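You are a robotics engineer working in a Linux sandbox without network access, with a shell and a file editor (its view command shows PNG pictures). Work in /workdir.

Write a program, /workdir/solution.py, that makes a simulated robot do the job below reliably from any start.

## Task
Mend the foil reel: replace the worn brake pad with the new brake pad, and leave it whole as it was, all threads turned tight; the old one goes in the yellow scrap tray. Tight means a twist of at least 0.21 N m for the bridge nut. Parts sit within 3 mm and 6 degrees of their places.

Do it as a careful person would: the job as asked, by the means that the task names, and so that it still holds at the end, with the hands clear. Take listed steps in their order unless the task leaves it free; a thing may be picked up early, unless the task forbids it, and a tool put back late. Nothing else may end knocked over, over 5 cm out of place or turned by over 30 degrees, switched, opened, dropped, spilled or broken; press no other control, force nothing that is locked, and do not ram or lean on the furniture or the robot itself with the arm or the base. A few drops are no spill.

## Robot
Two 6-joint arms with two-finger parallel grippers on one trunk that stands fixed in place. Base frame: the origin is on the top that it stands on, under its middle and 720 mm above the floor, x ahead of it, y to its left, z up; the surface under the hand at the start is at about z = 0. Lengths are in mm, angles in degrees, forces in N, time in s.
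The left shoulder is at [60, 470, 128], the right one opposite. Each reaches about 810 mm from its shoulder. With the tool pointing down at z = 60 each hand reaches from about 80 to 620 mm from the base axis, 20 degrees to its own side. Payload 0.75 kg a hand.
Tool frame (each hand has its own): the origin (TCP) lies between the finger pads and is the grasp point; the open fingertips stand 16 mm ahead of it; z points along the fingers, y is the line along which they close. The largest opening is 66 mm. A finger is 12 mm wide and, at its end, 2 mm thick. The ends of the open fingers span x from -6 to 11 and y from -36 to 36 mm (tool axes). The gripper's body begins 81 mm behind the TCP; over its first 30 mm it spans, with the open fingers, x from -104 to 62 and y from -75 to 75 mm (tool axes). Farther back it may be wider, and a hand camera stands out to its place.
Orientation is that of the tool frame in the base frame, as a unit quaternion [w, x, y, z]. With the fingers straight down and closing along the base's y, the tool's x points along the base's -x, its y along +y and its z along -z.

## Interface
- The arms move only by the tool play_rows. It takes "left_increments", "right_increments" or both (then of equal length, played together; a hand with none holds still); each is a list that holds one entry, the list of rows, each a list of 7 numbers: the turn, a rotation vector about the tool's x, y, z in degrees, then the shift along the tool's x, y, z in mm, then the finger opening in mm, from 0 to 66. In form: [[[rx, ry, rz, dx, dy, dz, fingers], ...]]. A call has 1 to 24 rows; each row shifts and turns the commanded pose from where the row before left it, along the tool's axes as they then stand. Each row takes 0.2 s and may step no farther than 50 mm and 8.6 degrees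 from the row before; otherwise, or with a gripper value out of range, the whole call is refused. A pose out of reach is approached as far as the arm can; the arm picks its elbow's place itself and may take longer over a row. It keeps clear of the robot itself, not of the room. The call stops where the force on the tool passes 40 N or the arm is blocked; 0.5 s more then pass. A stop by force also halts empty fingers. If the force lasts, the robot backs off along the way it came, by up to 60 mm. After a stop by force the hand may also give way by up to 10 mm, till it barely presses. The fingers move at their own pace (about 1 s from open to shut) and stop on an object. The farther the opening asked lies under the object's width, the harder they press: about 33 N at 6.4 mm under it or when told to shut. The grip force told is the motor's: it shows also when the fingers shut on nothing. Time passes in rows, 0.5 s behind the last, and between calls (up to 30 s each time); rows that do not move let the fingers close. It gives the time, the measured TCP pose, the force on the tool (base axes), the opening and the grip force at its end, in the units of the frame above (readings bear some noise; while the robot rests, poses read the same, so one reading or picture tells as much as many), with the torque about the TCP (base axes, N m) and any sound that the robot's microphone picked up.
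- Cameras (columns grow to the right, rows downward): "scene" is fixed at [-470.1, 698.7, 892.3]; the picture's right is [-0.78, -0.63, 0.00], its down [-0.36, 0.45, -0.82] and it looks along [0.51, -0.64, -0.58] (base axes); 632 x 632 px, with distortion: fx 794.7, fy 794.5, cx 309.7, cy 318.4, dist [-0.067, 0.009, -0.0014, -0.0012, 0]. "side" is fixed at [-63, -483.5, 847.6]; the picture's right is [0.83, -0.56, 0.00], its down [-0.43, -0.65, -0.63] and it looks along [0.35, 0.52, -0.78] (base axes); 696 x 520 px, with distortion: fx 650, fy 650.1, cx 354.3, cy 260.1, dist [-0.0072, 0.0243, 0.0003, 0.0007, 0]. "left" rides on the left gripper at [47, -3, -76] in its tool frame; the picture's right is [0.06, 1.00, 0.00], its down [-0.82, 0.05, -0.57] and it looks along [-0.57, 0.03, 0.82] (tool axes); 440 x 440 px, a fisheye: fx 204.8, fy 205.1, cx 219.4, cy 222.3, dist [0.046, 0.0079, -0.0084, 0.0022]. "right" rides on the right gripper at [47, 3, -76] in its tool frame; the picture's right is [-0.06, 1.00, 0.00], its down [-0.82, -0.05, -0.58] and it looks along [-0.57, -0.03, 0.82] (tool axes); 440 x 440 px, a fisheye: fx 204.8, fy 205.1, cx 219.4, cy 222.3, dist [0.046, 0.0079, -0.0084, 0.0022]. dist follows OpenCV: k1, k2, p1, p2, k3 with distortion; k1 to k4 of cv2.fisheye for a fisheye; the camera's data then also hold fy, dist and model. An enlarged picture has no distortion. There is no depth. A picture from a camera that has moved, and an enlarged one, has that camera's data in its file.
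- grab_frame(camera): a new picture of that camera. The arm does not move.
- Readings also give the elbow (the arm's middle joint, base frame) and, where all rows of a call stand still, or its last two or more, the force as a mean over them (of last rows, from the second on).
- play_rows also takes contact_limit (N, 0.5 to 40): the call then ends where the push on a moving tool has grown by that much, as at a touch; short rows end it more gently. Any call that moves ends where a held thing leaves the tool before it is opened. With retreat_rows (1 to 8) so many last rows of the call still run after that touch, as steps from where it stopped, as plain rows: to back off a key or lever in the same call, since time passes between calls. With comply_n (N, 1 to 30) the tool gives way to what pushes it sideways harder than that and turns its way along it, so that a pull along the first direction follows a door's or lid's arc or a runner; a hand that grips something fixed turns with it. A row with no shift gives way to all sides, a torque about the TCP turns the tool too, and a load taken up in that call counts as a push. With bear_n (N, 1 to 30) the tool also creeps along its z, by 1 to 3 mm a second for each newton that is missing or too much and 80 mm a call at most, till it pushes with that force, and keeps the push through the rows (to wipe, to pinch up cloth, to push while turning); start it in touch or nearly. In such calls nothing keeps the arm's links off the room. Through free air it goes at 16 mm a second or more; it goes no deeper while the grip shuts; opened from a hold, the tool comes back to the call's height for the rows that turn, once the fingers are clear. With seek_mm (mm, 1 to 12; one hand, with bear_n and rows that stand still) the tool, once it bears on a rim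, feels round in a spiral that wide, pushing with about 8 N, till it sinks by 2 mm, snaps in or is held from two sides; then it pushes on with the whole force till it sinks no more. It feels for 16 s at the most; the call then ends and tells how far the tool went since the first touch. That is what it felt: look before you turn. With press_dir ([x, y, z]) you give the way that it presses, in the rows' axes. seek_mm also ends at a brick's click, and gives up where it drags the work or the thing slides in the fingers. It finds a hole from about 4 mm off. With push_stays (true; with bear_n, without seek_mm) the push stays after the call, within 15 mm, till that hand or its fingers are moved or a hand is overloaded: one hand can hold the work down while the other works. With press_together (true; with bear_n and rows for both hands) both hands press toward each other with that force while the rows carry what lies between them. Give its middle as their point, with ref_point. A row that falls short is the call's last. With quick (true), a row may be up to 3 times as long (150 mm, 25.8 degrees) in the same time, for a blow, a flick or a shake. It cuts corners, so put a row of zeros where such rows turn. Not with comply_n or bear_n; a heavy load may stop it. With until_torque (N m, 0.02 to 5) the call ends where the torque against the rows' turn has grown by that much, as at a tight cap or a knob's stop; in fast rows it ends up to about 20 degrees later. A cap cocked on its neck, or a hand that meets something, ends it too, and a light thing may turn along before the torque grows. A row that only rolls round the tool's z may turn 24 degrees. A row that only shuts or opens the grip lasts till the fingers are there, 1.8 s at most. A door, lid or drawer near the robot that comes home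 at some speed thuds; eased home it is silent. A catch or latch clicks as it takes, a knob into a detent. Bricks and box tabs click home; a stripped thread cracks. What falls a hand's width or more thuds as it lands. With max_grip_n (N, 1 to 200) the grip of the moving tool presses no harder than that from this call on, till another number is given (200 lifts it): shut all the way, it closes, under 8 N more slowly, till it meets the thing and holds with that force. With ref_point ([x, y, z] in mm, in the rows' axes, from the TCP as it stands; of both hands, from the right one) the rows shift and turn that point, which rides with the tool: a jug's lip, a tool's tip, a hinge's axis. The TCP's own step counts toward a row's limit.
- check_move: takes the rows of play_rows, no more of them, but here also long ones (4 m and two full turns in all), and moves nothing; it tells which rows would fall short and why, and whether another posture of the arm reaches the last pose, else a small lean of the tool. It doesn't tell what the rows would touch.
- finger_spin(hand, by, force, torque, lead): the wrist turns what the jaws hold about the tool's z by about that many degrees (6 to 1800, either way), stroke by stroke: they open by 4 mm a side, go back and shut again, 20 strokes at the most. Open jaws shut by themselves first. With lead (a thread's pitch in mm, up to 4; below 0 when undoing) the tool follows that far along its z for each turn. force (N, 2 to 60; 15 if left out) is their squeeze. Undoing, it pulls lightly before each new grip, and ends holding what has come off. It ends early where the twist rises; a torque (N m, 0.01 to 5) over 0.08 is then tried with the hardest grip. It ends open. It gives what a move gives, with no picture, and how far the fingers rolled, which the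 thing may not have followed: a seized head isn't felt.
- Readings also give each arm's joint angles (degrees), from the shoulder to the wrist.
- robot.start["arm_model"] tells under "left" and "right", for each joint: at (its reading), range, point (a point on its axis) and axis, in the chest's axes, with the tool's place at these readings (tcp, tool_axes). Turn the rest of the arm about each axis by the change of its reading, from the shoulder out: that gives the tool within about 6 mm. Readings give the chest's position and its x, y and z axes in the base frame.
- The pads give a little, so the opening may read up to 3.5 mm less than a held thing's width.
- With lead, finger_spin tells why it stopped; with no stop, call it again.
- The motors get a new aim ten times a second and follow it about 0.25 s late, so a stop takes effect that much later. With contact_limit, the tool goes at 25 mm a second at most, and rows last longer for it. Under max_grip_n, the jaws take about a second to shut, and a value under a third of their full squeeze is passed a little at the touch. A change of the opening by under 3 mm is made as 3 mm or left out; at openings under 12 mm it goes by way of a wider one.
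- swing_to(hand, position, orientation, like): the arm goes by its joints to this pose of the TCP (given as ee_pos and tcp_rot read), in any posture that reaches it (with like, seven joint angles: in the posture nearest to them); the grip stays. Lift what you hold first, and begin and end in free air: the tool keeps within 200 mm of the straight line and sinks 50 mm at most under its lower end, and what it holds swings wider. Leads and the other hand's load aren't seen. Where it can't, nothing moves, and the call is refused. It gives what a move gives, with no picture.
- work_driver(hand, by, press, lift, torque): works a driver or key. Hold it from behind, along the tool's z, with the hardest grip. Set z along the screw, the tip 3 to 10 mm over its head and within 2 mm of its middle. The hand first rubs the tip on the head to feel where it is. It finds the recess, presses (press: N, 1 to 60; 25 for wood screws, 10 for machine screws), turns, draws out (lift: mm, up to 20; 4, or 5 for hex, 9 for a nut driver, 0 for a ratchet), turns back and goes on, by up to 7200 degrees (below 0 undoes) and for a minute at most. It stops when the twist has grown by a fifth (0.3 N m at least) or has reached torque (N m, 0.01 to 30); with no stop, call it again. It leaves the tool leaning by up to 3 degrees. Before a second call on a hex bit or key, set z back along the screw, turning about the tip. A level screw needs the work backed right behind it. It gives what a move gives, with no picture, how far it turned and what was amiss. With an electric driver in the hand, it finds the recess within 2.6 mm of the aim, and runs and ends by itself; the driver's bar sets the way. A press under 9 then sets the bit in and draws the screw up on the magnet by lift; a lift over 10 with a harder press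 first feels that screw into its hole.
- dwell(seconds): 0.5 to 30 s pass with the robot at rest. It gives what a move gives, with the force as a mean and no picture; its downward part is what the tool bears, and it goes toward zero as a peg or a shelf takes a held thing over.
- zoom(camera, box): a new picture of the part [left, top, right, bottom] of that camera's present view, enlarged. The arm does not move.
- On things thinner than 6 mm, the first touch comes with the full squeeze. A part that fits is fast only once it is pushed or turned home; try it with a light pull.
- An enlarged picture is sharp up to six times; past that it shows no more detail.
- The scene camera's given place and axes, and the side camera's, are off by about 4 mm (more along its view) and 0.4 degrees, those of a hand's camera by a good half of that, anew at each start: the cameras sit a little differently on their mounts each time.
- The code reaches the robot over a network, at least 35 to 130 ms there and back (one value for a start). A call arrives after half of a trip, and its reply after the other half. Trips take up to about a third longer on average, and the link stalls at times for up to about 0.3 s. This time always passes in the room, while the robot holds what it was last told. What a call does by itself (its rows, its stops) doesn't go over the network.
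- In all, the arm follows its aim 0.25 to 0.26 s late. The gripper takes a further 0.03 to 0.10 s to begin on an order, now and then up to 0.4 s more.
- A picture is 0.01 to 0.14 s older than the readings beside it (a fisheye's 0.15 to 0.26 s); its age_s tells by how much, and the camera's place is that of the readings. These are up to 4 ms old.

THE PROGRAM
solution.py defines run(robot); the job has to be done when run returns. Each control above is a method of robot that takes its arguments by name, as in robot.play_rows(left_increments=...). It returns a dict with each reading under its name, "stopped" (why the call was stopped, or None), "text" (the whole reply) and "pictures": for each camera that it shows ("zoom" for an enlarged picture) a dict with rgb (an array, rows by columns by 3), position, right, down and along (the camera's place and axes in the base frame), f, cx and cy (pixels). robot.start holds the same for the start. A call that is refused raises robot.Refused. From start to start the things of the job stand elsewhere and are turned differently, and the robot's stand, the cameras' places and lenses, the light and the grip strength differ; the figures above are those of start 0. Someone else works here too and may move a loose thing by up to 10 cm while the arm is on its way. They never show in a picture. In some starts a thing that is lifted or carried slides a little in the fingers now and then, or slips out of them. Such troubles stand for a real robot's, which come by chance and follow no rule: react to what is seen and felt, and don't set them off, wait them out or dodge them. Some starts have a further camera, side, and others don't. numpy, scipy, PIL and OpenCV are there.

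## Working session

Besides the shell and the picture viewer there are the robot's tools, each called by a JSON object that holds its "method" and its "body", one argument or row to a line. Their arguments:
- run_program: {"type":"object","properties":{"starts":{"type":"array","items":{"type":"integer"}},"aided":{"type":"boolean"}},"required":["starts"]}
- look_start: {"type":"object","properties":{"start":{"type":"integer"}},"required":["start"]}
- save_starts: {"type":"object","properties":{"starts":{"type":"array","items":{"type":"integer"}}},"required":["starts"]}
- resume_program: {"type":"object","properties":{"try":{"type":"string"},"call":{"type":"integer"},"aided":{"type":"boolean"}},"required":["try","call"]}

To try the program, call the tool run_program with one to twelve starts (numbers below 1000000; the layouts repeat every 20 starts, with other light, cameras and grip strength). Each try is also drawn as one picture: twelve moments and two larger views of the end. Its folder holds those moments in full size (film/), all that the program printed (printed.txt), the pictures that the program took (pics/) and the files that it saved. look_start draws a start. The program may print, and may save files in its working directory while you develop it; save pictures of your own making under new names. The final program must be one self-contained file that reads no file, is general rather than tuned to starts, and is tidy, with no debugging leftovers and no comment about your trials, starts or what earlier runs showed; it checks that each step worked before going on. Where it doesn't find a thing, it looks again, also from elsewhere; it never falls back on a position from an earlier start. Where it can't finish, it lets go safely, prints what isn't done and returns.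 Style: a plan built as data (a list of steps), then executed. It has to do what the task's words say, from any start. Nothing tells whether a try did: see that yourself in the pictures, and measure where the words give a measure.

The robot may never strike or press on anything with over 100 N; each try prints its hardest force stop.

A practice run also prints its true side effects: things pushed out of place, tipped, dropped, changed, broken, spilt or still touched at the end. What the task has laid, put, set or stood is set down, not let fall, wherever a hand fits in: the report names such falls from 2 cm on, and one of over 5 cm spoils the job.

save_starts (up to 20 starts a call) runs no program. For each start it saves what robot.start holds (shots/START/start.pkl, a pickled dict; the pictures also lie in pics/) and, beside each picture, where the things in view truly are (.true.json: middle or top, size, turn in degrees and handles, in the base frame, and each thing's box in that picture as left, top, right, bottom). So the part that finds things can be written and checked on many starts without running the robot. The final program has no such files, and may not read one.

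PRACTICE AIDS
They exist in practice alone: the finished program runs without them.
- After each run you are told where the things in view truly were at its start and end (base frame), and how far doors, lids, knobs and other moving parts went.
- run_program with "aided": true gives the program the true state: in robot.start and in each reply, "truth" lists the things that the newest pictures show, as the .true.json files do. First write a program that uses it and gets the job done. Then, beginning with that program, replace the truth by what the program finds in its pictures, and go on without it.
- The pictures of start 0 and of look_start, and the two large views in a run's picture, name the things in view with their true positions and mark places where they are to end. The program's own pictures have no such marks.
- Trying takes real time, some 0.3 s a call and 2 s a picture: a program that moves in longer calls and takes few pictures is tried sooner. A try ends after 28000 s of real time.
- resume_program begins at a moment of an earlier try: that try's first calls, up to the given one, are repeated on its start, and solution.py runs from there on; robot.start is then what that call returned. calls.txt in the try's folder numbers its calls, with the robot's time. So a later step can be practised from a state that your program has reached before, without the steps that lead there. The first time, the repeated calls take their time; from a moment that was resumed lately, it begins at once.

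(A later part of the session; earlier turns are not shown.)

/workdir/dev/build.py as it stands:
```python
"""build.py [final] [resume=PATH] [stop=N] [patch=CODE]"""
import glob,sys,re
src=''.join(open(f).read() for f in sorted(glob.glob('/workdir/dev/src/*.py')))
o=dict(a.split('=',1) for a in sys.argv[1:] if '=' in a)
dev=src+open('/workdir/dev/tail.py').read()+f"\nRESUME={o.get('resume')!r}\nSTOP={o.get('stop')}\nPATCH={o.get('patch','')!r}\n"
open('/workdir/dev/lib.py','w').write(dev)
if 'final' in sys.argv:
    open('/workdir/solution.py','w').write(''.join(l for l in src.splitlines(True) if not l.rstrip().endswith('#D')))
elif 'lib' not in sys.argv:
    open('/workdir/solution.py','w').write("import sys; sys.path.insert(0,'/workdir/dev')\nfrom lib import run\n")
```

```bash
cd /workdir/dev; (OPENBLAS_NUM_THREADS=1 python tp.py 0 1 2 3 4 5 7 8 9 > /tmp/p1.txt &  OPENBLAS_NUM_THREADS=1 python tp.py 10 11 12 13 14 15 16 17 18 > /tmp/p2.txt; wait); grep -h "FAIL\|RELAY\|total\|worn\|new pad\|bar table\|tighten" /tmp/p1.txt /tmp/p2.txt | cut -c1-200
```

```text
 0 bring bridge bar table     take r c10.0 yaw   90 pitch   0 roll  0 at(280,-50,180) r18 | put r c10.0 yaw   -0 pitch   0 roll  0 at(360,-360,-90) r19 0.4s
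 0 bring worn pad tray        take r c 9.3 yaw   -0 pitch -21 roll  0 at(280,-50,-0) r12 | put r c 0.0 yaw -150 pitch -21 roll  0 at(162,-169,-150) r37 1.1s
 0 bring new pad reel         take l c13.3 yaw  160 pitch  17 roll  0 at(307,183,160) r55 | put l c 7.8 yaw   60 pitch  17 roll  0 at(280,-50,60) r45 1.4s
 0 tighten left nut           sweep 330 l c 5.1 yaw  100 pitch   0 roll  0 at(280,30,100) r16 0.5s
 0 tighten right nut          sweep 320 r c 4.9 yaw -140 pitch   0 roll  0 at(280,-130,-140) r33 0.2s
0 total 16s
 1 bring bridge bar table     take l c13.3 yaw  -90 pitch   0 roll  0 at(180,50,-0) r24 | put l c11.1 yaw  -30 pitch   0 roll  0 at(400,340,60) r27 0.8s
 1 bring worn pad tray        take r c16.0 yaw -180 pitch -17 roll  0 at(180,50,-180) r44 | put r c 0.0 yaw  172 pitch -17 roll  0 at(148,-190,-8) r18 1.3s
 1 bring new pad reel         take l c13.5 yaw -151 pitch -17 roll  0 at(183,218,-151) r43 | put l c 5.7 yaw -180 pitch -17 roll  0 at(180,50,-0) r13 1.2s
 1 tighten left nut           sweep 320 l c 2.8 yaw   90 pitch   0 roll  0 at(180,130,90) r14 0.2s
 1 tighten right nut          sweep 330 r c 6.0 yaw -120 pitch   0 roll  0 at(180,-30,-120) r46 0.9s
1 total 19s
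 2 bring bridge bar table     take l c36.8 yaw   87 pitch  45 roll  3 at(130,0,180) r31 | put l c 9.8 yaw  -33 pitch  45 roll  3 at(340,320,-120) r35 0.6s
 2 bring worn pad tray        take r c14.5 yaw   -0 pitch  17 roll  0 at(130,0,-0) r10 | put r c 1.6 yaw  -72 pitch  17 roll  0 at(122,-198,-72) r14 1.3s
 2 bring new pad reel         take l c13.5 yaw   31 pitch  17 roll  0 at(170,214,31) r29 | put l c 7.2 yaw    0 pitch  17 roll  0 at(130,0,120) r15 1.5s
 2 tighten left nut           sweep 130 l c 2.3 yaw   80 pitch  26 roll  0 at(130,80,80) r15 1.1s
 2 tighten right nut          sweep 130 r c 2.9 yaw   50 pitch  26 roll  0 at(130,-80,50) r9 0.9s
2 total 18s
 3 bring bridge bar table     take l c10.9 yaw  -90 pitch   0 roll  0 at(280,50,-0) r29 | put l c10.9 yaw -150 pitch   0 roll  0 at(340,400,-60) r18 0.3s
 3 bring worn pad tray        take r c12.3 yaw   -0 pitch -21 roll  0 at(280,50,-0) r29 | put r c 0.0 yaw  -14 pitch -21 roll  0 at(332,-201,-14) r13 0.9s
 3 bring new pad reel         take l c10.7 yaw  -79 pitch  17 roll  0 at(143,225,-79) r23 | put l c 4.6 yaw -180 pitch  17 roll  0 at(280,50,30) r18 1.5s
 3 tighten left nut           sweep 320 l c 2.5 yaw  100 pitch   0 roll  0 at(280,130,100) r16 0.2s
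 3 tighten right nut          sweep 330 r c 6.3 yaw -130 pitch   0 roll  0 at(280,-30,-130) r34 0.5s
3 total 12s
 4 bring bridge bar table     take l c 8.3 yaw  -90 pitch   0 roll  0 at(280,50,-0) r31 | put l c 8.3 yaw  -60 pitch   0 roll  0 at(380,280,30) r13 0.3s
 4 bring worn pad tray        take r c12.3 yaw   -0 pitch -21 roll  0 at(280,50,-0) r27 | put r c 0.0 yaw   16 pitch -21 roll  0 at(323,-156,16) r15 0.8s
 4 bring new pad reel         take l c11.5 yaw -168 pitch -21 roll  0 at(164,114,-168) r38 | put l c 2.3 yaw    0 pitch -21 roll  0 at(280,50,-0) r30 1.6s
 4 tighten left nut           sweep 330 l c 6.6 yaw  110 pitch   0 roll  0 at(280,130,110) r17 0.2s
 4 tighten right nut          sweep 330 r c 6.3 yaw -130 pitch   0 roll  0 at(280,-30,-130) r34 0.4s
4 total 10s
 5 bring bridge bar table     take l c 9.9 yaw  -90 pitch   0 roll  0 at(280,50,-0) r28 | put l c 9.9 yaw -150 pitch   0 roll  0 at(340,360,-60) r17 0.4s
 5 bring worn pad tray        take r c12.3 yaw   -0 pitch -21 roll  0 at(280,50,-0) r30 | put r c 0.0 yaw  178 pitch -21 roll  0 at(147,-102,178) r35 1.3s
 5 bring new pad reel         take l c10.7 yaw   66 pitch  17 roll  0 at(173,129,66) r41 | put l c 4.6 yaw -180 pitch  17 roll  0 at(280,50,-0) r41 1.1s
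 5 tighten left nut           sweep 320 l c 2.5 yaw  100 pitch   0 roll  0 at(280,130,100) r16 0.1s
 5 tighten right nut          sweep 330 r c 6.3 yaw -130 pitch   0 roll  0 at(280,-30,-130) r34 0.3s
5 total 11s
 7 bring bridge bar table     take l c12.0 yaw  -90 pitch   0 roll  0 at(180,50,-0) r30 | put l c 9.7 yaw -180 pitch   0 roll  0 at(360,300,-90) r18 0.2s
 7 bring worn pad tray        take r c14.6 yaw   -0 pitch  17 roll  0 at(180,50,-0) r25 | put r c 0.0 yaw   22 pitch  17 roll  0 at(123,-201,22) r18 0.7s
 7 bring new pad reel         take l c11.2 yaw   31 pitch  17 roll  0 at(262,179,31) r22 | put l c 5.2 yaw    0 pitch  17 roll  0 at(180,50,-70) r7 0.7s
 7 tighten left nut           sweep 320 l c 2.8 yaw   90 pitch   0 roll  0 at(180,130,90) r14 0.2s
 7 tighten right nut          sweep 330 r c 6.0 yaw -120 pitch   0 roll  0 at(180,-30,-120) r46 0.7s
7 total 9s
 8 bring bridge bar table     take r c17.1 yaw  -90 pitch   0 roll  0 at(180,-50,-0) r17 | put r c14.3 yaw -150 pitch   0 roll  0 at(400,-420,-60) r29 0.8s
 8 bring worn pad tray        take r c12.3 yaw   -0 pitch  17 roll  0 at(180,-50,-0) r28 | put r c 1.5 yaw   -6 pitch  17 roll  0 at(132,-276,-6) r13 0.6s
 8 bring new pad reel         take l c15.0 yaw   92 pitch  17 roll  0 at(189,117,92) r29 | put l c 6.5 yaw   60 pitch  17 roll  0 at(180,-50,80) r14 0.8s
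 8 tighten left nut           sweep 330 l c 4.9 yaw   90 pitch   0 roll  0 at(180,30,90) r14 0.1s
 8 tighten right nut          sweep 320 r c 3.5 yaw -130 pitch   0 roll  0 at(180,-130,-130) r34 0.2s
8 total 10s
 9 bring bridge bar table     take r c11.0 yaw  -90 pitch   0 roll  0 at(230,0,-0) r18 | put r c 9.8 yaw -180 pitch   0 roll  0 at(320,-300,-90) r42 0.2s
 9 bring worn pad tray        take r c11.9 yaw   -0 pitch  17 roll  0 at(230,0,-0) r24 | put r c 0.0 yaw   15 pitch  17 roll  0 at(96,-181,15) r12 0.6s
 9 bring new pad reel         take l c12.9 yaw   30 pitch  17 roll  0 at(144,216,30) r24 | put l c 6.3 yaw    0 pitch  17 roll  0 at(230,0,30) r17 1.0s
 9 tighten left nut           sweep 330 l c 6.3 yaw  100 pitch   0 roll  0 at(230,80,100) r16 0.1s
 9 tighten right nut          sweep 330 r c 5.1 yaw -130 pitch   0 roll  0 at(230,-80,-130) r34 0.1s
9 total 5s
10 bring bridge bar table     take r c17.7 yaw  -90 pitch   0 roll  0 at(180,-50,-0) r17 | put r c14.9 yaw  -60 pitch   0 roll  0 at(280,-400,30) r18 1.6s
10 bring worn pad tray        take r c11.9 yaw   -0 pitch  17 roll  0 at(180,-50,-0) r28 | put r c 1.1 yaw   10 pitch  17 roll  0 at(85,-253,10) r13 0.9s
10 bring new pad reel         take l c15.0 yaw -122 pitch  17 roll  0 at(371,192,-122) r25 | put l c 6.5 yaw   60 pitch  17 roll  0 at(180,-50,60) r30 0.7s
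10 tighten left nut           sweep 330 l c 4.9 yaw   90 pitch   0 roll  0 at(180,30,90) r14 0.1s
10 tighten right nut          sweep 320 r c 3.5 yaw -130 pitch   0 roll  0 at(180,-130,-130) r34 0.2s
10 total 13s
11 bring bridge bar table     take l c 9.0 yaw  -90 pitch   0 roll  0 at(230,50,-0) r29 | put l c 9.0 yaw -120 pitch   0 roll  0 at(300,320,-30) r14 0.2s
11 bring worn pad tray        take l c13.5 yaw -180 pitch -17 roll  0 at(230,50,-180) r42 RELAY | put l c 2.1 yaw  -70 pitch -17 roll  0 at(340,-60,110) r21 take r c 3.9 yaw  110 pitch   0 roll  0 at(
11 bring new pad reel         take l c11.2 yaw -171 pitch  17 roll  0 at(425,246,-171) r36 | put l c 5.2 yaw    0 pitch  17 roll  0 at(230,50,-0) r31 1.2s
11 tighten left nut           sweep 330 l c 5.1 yaw  100 pitch   0 roll  0 at(230,130,100) r16 0.2s
11 tighten right nut          sweep 320 r c 4.2 yaw -130 pitch   0 roll  0 at(230,-30,-130) r34 0.4s
11 total 13s
12 bring bridge bar table     take l c 7.8 yaw  -90 pitch   0 roll  0 at(380,50,-0) r34 | put l c 6.2 yaw  -90 pitch   0 roll  0 at(240,140,-0) r12 0.3s
12 bring worn pad tray        take r c15.8 yaw   10 pitch -32 roll  0 at(380,50,10) r26 | put r c 1.6 yaw   37 pitch -32 roll  0 at(346,-208,27) r16 1.4s
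12 bring new pad reel         take l c12.2 yaw  -61 pitch -21 roll  0 at(509,40,-61) r29 | put l c 2.3 yaw   -0 pitch -21 roll  0 at(380,50,-120) r13 0.8s
12 tighten left nut           sweep 330 l c 6.4 yaw  120 pitch   0 roll  0 at(380,130,120) r19 0.2s
12 tighten right nut          sweep 330 r c 6.1 yaw -140 pitch   0 roll  0 at(380,-30,-140) r33 0.3s
12 total 13s
13 bring bridge bar table     take l c12.1 yaw  -90 pitch   0 roll  0 at(180,50,-0) r30 | put l c 9.8 yaw  -30 pitch   0 roll  0 at(340,320,60) r17 0.4s
13 bring worn pad tray        take r c14.7 yaw   -0 pitch  17 roll  0 at(180,50,-0) r17 | put r c 0.0 yaw    7 pitch  17 roll  0 at(112,-161,7) r17 1.0s
13 bring new pad reel         take l c11.6 yaw   -1 pitch  17 roll  0 at(163,259,-1) r21 | put l c 5.2 yaw    0 pitch  17 roll  0 at(180,50,30) r15 1.3s
13 tighten left nut           sweep 320 l c 2.8 yaw   90 pitch   0 roll  0 at(180,130,90) r14 0.2s
13 tighten right nut          sweep 330 r c 6.0 yaw -120 pitch   0 roll  0 at(180,-30,-120) r46 0.9s
13 total 11s
14 bring bridge bar table     take l c16.2 yaw   90 pitch  12 roll  0 at(180,0,180) r28 | put l c 9.3 yaw   -0 pitch  12 roll  0 at(320,300,-90) r19 0.5s
14 bring worn pad tray        take r c10.8 yaw   -0 pitch  17 roll  0 at(180,0,-0) r23 | put r c 0.0 yaw  -21 pitch  17 roll  0 at(240,-247,-21) r11 0.7s
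14 bring new pad reel         take l c11.2 yaw   94 pitch  17 roll  0 at(291,-18,94) r30 | put l c 5.2 yaw   -0 pitch  17 roll  0 at(180,0,20) r18 1.4s
14 tighten left nut           sweep 320 l c 3.7 yaw   90 pitch   0 roll  0 at(180,80,90) r14 0.2s
14 tighten right nut          sweep 320 r c 2.5 yaw -130 pitch   0 roll  0 at(180,-80,-130) r34 0.2s
14 total 9s
15 bring bridge bar table     take l c31.4 yaw   88 pitch  36 roll  3 at(130,50,180) r37 | put l c 9.8 yaw   58 pitch  36 roll  3 at(280,380,-30) r24 0.6s
15 bring worn pad tray        take r c18.8 yaw -180 pitch -26 roll  0 at(130,50,-180) r34 | put r c 1.9 yaw  155 pitch -26 roll  0 at(58,-145,-25) r26 1.5s
15 bring new pad reel         take l c20.0 yaw  173 pitch -32 roll  0 at(39,197,173) r50 | put l c 5.7 yaw  180 pitch -32 roll  0 at(130,50,70) r11 0.6s
15 tighten left nut           sweep 130 l c 4.5 yaw   80 pitch  14 roll  0 at(130,130,80) r38 0.9s
15 tighten right nut          sweep 110 r c 3.6 yaw   40 pitch  26 roll  0 at(130,-30,40) r8 1.0s
15 total 17s
16 bring bridge bar table     take l c16.6 yaw  -90 pitch   0 roll  0 at(180,50,-0) r27 | put l c14.4 yaw  -30 pitch   0 roll  0 at(400,420,60) r29 1.5s
16 bring worn pad tray        take r c14.6 yaw   -0 pitch  17 roll  0 at(180,50,-0) r24 | put r c 0.0 yaw   -5 pitch  17 roll  0 at(135,-164,-5) r17 0.7s
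16 bring new pad reel         take l c11.2 yaw  -37 pitch  17 roll  0 at(194,254,-37) r21 | put l c 5.2 yaw    0 pitch  17 roll  0 at(180,50,120) r15 1.0s
16 tighten left nut           sweep 320 l c 2.8 yaw   90 pitch   0 roll  0 at(180,130,90) r14 0.1s
16 tighten right nut          sweep 330 r c 6.0 yaw -120 pitch   0 roll  0 at(180,-30,-120) r46 0.6s
16 total 11s
17 bring bridge bar table     take r c14.9 yaw  -90 pitch   0 roll  0 at(180,-50,-0) r17 | put r c12.1 yaw  -60 pitch   0 roll  0 at(300,-400,30) r18 0.4s
17 bring worn pad tray        take r c13.2 yaw   -0 pitch  17 roll  0 at(180,-50,-0) r28 | put r c 2.3 yaw   20 pitch  17 roll  0 at(63,-271,20) r12 0.7s
17 bring new pad reel         take l c15.1 yaw   -3 pitch  17 roll  0 at(191,138,-3) r23 | put l c 6.5 yaw   60 pitch  17 roll  0 at(180,-50,60) r17 0.8s
17 tighten left nut           sweep 330 l c 4.8 yaw   90 pitch   0 roll  0 at(180,30,90) r14 0.1s
17 tighten right nut          sweep 320 r c 3.5 yaw -130 pitch   0 roll  0 at(180,-130,-130) r34 0.2s
17 total 10s
18 bring bridge bar table     take r c15.3 yaw  -90 pitch  12 roll  0 at(180,0,-0) r19 | put r c 8.7 yaw -180 pitch  12 roll  0 at(340,-260,-90) r46 0.4s
18 bring worn pad tray        take r c16.8 yaw   -0 pitch  32 roll  0 at(180,0,-0) r28 | put r c 0.0 yaw  -18 pitch  32 roll  0 at(44,-140,-18) r11 0.9s
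18 bring new pad reel         take l c11.2 yaw   89 pitch  17 roll  0 at(282,-5,89) r32 | put l c 5.2 yaw    0 pitch  17 roll  0 at(180,0,80) r19 1.2s
18 tighten left nut           sweep 320 l c 3.7 yaw   90 pitch   0 roll  0 at(180,80,90) r14 0.2s
18 tighten right nut          sweep 320 r c 2.6 yaw -130 pitch   0 roll  0 at(180,-80,-130) r34 0.2s
18 total 8s
```

```bash
cd /workdir; python dev/build.py; cat solution.py
```

```text
import sys; sys.path.insert(0,'/workdir/dev')
from lib import run
```

{"method": "run_program", "body": {
  "starts": [6,0,19,12],
  "aided": true
}}

```text
start 6: the program ran to its end; ended at 1079 s after 688 calls; force stops 0; side effects: none; picture: runs/022_start6/film.png
truly, at the start (base frame, mm): new brake pad middle [230.0, 193.0, 5.0], turned 107.0 degrees; reel hub middle [230.0, 0.0, 54.0], turned -90.0 degrees; narrow foil roll middle [230.0, 0.0, 57.0], turned -90.0 degrees; reel flange middle [230.0, 0.0, 89.0], turned -90.0 degrees; brake spring middle [230.0, 0.0, 104.0], turned -90.0 degrees; bridge bar middle [230.0, 0.0, 117.0], turned -90.0 degrees; bridge nut middle [230.0, 80.0, 129.0], turned -90.0 degrees; bridge nut middle [230.0, -80.0, 129.0], turned -90.0 degrees; worn brake pad middle [230.0, 0.0, 23.0], turned -90.0 degrees; yellow scrap tray top [123.0, -226.0, 4.0], turned -109.0 degrees; leaflet middle [420.0, 75.0, 133.0], turned -80.0 degrees; yellow scrap tray middle [123.0, -226.0, 14.0], turned -109.0 degrees
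truly, at the end (base frame, mm): new brake pad middle [230.0, 0.0, 23.0], turned 157.0 degrees; reel hub middle [230.0, 0.0, 54.0], turned -89.0 degrees; narrow foil roll middle [231.0, 1.0, 57.0], turned -90.0 degrees; reel flange middle [230.0, 0.0, 89.0], turned -89.0 degrees; brake spring middle [231.0, 0.0, 104.0], turned -91.0 degrees; bridge bar middle [230.0, 0.0, 117.0], turned 90.0 degrees; bridge nut middle [230.0, 80.0, 128.0], turned -68.0 degrees; bridge nut middle [230.0, -80.0, 128.0], turned 170.0 degrees; worn brake pad middle [115.0, -215.0, 9.0], turned -17.0 degrees; yellow scrap tray top [121.0, -224.0, 4.0], turned -108.0 degrees; yellow scrap tray middle [121.0, -224.0, 14.0], turned -108.0 degrees; leaflet middle [420.0, 75.0, 133.0], turned -80.0 degrees
bring worn pad tray: the worn pad does not get there
bring foil roll reel: the foil roll is not where it was
bring bridge bar reel: the bridge bar sticks
the left nut is tight at 0.42 N m
the right nut is tight at 0.47 N m
The reel is mended. cpu 54

start 0: the program crashed; ended at 1008 s after 628 calls; force stops 0; side effects: none; picture: runs/022_start0/film.png
truly, at the start (base frame, mm): new brake pad middle [307.0, 183.0, 5.0], turned 70.0 degrees; reel hub middle [280.0, -50.0, 54.0], turned -90.0 degrees; narrow foil roll middle [280.0, -50.0, 57.0], turned -90.0 degrees; reel flange middle [280.0, -50.0, 89.0], turned -90.0 degrees; brake spring middle [280.0, -50.0, 104.0], turned -90.0 degrees; bridge bar middle [280.0, -50.0, 117.0], turned -90.0 degrees; bridge nut middle [280.0, 30.0, 129.0], turned -90.0 degrees; bridge nut middle [280.0, -130.0, 129.0], turned -90.0 degrees; worn brake pad middle [280.0, -50.0, 23.0], turned -90.0 degrees; yellow scrap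 tray top [162.0, -169.0, 4.0], turned -60.0 degrees; leaflet middle [505.0, -58.0, 133.0], turned -86.0 degrees; yellow scrap tray middle [162.0, -169.0, 14.0], turned -60.0 degrees
truly, at the end (base frame, mm): new brake pad middle [280.0, -50.0, 23.0], turned 81.0 degrees; reel hub middle [280.0, -50.0, 54.0], turned -94.0 degrees; narrow foil roll middle [280.0, -50.0, 57.0], turned -90.0 degrees; reel flange middle [280.0, -50.0, 89.0], turned -63.0 degrees; brake spring middle [281.0, -49.0, 104.0], turned -68.0 degrees; bridge bar middle [279.0, -50.0, 117.0], turned -90.0 degrees; bridge nut middle [280.0, 30.0, 128.0], turned -109.0 degrees; bridge nut middle [99.0, -149.0, 18.0], turned 33.0 degrees; worn brake pad middle [156.0, -169.0, 9.0], turned 133.0 degrees; yellow scrap tray top [154.0, -173.0, 4.0], turned -57.0 degrees; yellow scrap tray middle [154.0, -173.0, 14.0], turned -57.0 degrees; leaflet middle [505.0, -58.0, 133.0], turned -86.0 degrees
bring right nut table: the right hand does not see the reel
bring flange reel: the flange is not where it was
the left nut is tight at 0.39 N m
bring right nut reel: the right arm was stopped in row 7 (right hand): the held thing left the tool
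bring right nut reel: the right nut is not where it was
Traceback (most recent call last):
  File "/workdir/dev/lib.py", line 1553, in run
    ok = carry_out(job, step)
  File "/workdir/dev/lib.py", line 1491, in carry_out
    getattr(job, step[0])(*step[1:])
    ~~~~~~~~~~~~~~~~~~~~~^^^^^^^^^^^
  File "/workdir/dev/lib.py", line 1411, in bring
    self.locate(thing, self.fixed_views() + [arm.look() for arm in self.arms])
    ~~~~~~~~~~~^^^^^^^^^^^^^^^^^^^^^^^^^^^^^^^^^^^^^^^^^^^^^^^^^^^^^^^^^^^^^^^
  File "/workdir/dev/lib.py", line 1251, in locate
    while not self.spotted(thing, views):
              ~~~~~~~~~~~~^^^^^^^^^^^^^^
  File "/workdir/dev/lib.py", line 1241, in spotted
    quality, pose = search([self.bench.blind(view, thing) for view in views], thing, low, high, self.bench.things(thing))
                    ~~~~~~^^^^^^^^^^^^^^^^^^^^^^^^^^^^^^^^^^^^^^^^^^^^^^^^^^^^^^^^^^^^^^^^^^^^^^^^^^^^^^^^^^^^^^^^^^^^^^^
  File "/workdir/dev/lib.py", line 412, in search
    score, share = np.sum([outline_score(view, thing.outline, places, thing.step) for view in views], 0)
                           ~~~~~~~~~~~~~^^^^^^^^^^^^^^^^^^^^^^^^^^^^^^^^^^^^^^^^^
  File "/workdir/dev/lib.py", line 395, in outline_score
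    inner, outer = np.split(view.sample(uv), 2, 1)
                            ~~~~~~~~~~~^^^^
  File "/workdir/dev/lib.py", line 253, in sample
    return cv2.remap(self.rgb, u[..., 0], u[..., 1], cv2.INTER_LINEAR, borderMode=cv2.BORDER_REPLICATE)
           ~~~~~~~~~^^^^^^^^^^^^^^^^^^^^^^^^^^^^^^^^^^^^^^^^^^^^^^^^^^^^^^^^^^^^^^^^^^^^^^^^^^^^^^^^^^^
cv2.error: OpenCV(4.12.0) /io/opencv/modules/imgproc/src/imgwarp.cpp:1713: error: (-215:Assertion failed) dst.cols < SHRT_MAX && dst.rows < SHRT_MAX && src.cols < SHRT_MAX && src.rows < SHRT_MAX in function 'remap'

start 19: the program ran to its end; ended at 732 s after 317 calls; force stops 0; side effects: fr bridge is still touched; picture: runs/022_start19/film.png
truly, at the start (base frame, mm): new brake pad middle [172.0, 193.0, 5.0], turned -96.0 degrees; reel hub middle [130.0, 0.0, 54.0], turned -90.0 degrees; narrow foil roll middle [130.0, 0.0, 57.0], turned -90.0 degrees; reel flange middle [130.0, 0.0, 89.0], turned -90.0 degrees; brake spring middle [130.0, 0.0, 104.0], turned -90.0 degrees; bridge bar middle [130.0, 0.0, 117.0], turned -90.0 degrees; bridge nut middle [130.0, 80.0, 129.0], turned -90.0 degrees; bridge nut middle [130.0, -80.0, 129.0], turned -90.0 degrees; worn brake pad middle [130.0, 0.0, 23.0], turned -90.0 degrees; yellow scrap tray top [49.0, -178.0, 4.0], turned -101.0 degrees; leaflet middle [335.0, -86.0, 133.0], turned -83.0 degrees; yellow scrap tray middle [49.0, -178.0, 14.0], turned -101.0 degrees
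truly, at the end (base frame, mm): new brake pad middle [172.0, 193.0, 5.0], turned -96.0 degrees; reel hub middle [130.0, 0.0, 54.0], turned -90.0 degrees; narrow foil roll middle [130.0, 0.0, 57.0], turned -90.0 degrees; reel flange middle [130.0, 0.0, 89.0], turned -90.0 degrees; brake spring middle [130.0, 0.0, 104.0], turned -90.0 degrees; bridge bar middle [131.0, -1.0, 152.0], turned -90.0 degrees; bridge nut middle [91.0, 136.0, 7.0], turned -87.0 degrees; bridge nut middle [173.0, -246.0, 7.0], turned -86.0 degrees; worn brake pad middle [130.0, 0.0, 23.0], turned -90.0 degrees; yellow scrap tray top [49.0, -178.0, 4.0], turned -101.0 degrees; leaflet middle [335.0, -86.0, 133.0], turned -83.0 degrees; yellow scrap tray middle [49.0, -178.0, 14.0], turned -101.0 degrees
bring left nut table: the fingers do not hold the left nut
bring left nut table: the left nut is not where it was
bring bridge bar table: the right arm has no free way
bring bridge bar table: the right arm has no free way
bring bridge bar table: the right arm has no free way
bring bridge bar table: the right arm has no free way
bring bridge bar table: the right arm has no free way
bring bridge bar table: the right arm has no free way
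Not done: bring bridge bar table; bring spring table; bring flange table; bring foil roll table; bring hub table; bring worn pad tray; bring new pad reel; bring hub reel; bring foil roll reel; bring flange reel; bring spring reel; bring bridge bar reel; bring left nut reel; tighten left nut; bring right nut reel; tighten right nut; rest

start 12: the program ran to its end; ended at 578 s after 355 calls; force stops 0; side effects: fr hub is still touched; picture: runs/022_start12/film.png
truly, at the start (base frame, mm): new brake pad middle [509.0, 40.0, 5.0], turned 89.0 degrees; reel hub middle [380.0, 50.0, 54.0], turned -90.0 degrees; narrow foil roll middle [380.0, 50.0, 57.0], turned -90.0 degrees; reel flange middle [380.0, 50.0, 89.0], turned -90.0 degrees; bridge bar middle [380.0, 50.0, 117.0], turned -90.0 degrees; bridge nut middle [380.0, 130.0, 129.0], turned -90.0 degrees; bridge nut middle [380.0, -30.0, 129.0], turned -90.0 degrees; worn brake pad middle [380.0, 50.0, 23.0], turned -90.0 degrees; yellow scrap tray top [346.0, -208.0, 4.0], turned -53.0 degrees; yellow scrap tray middle [346.0, -208.0, 14.0], turned -53.0 degrees; leaflet middle [656.0, 53.0, 133.0], turned -87.0 degrees
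truly, at the end (base frame, mm): new brake pad middle [509.0, 40.0, 5.0], turned 89.0 degrees; reel hub middle [380.0, 50.0, 54.0], turned -79.0 degrees; narrow foil roll middle [123.0, 180.0, 25.0], turned -120.0 degrees; reel flange middle [325.0, 338.0, 7.0], turned -91.0 degrees; brake spring middle [144.0, 63.0, 8.0], turned -100.0 degrees; bridge bar middle [242.0, 141.0, 5.0], turned -90.0 degrees; bridge nut middle [380.0, 240.0, 7.0], turned -137.0 degrees; bridge nut middle [241.0, -38.0, 7.0], turned 165.0 degrees; yellow scrap tray top [346.0, -208.0, 4.0], turned -53.0 degrees; yellow scrap tray middle [346.0, -208.0, 14.0], turned -53.0 degrees; leaflet middle [656.0, 53.0, 133.0], turned -87.0 degrees
bring hub table: the left arm was stopped in row 9 (left hand): the held thing left the tool
bring worn pad tray: the fingers do not hold the worn pad
bring worn pad tray: the fingers do not hold the worn pad
bring worn pad tray: the fingers do not hold the worn pad
bring worn pad tray: the fingers do not hold the worn pad
bring worn pad tray: the fingers do not hold the worn pad
bring worn pad tray: the fingers do not hold the worn pad
Not done: bring worn pad tray; bring new pad reel; bring hub reel; bring foil roll reel; bring flange reel; bring spring reel; bring bridge bar reel; bring left nut reel; tighten left nut; bring right nut reel; tighten right nut; rest
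```

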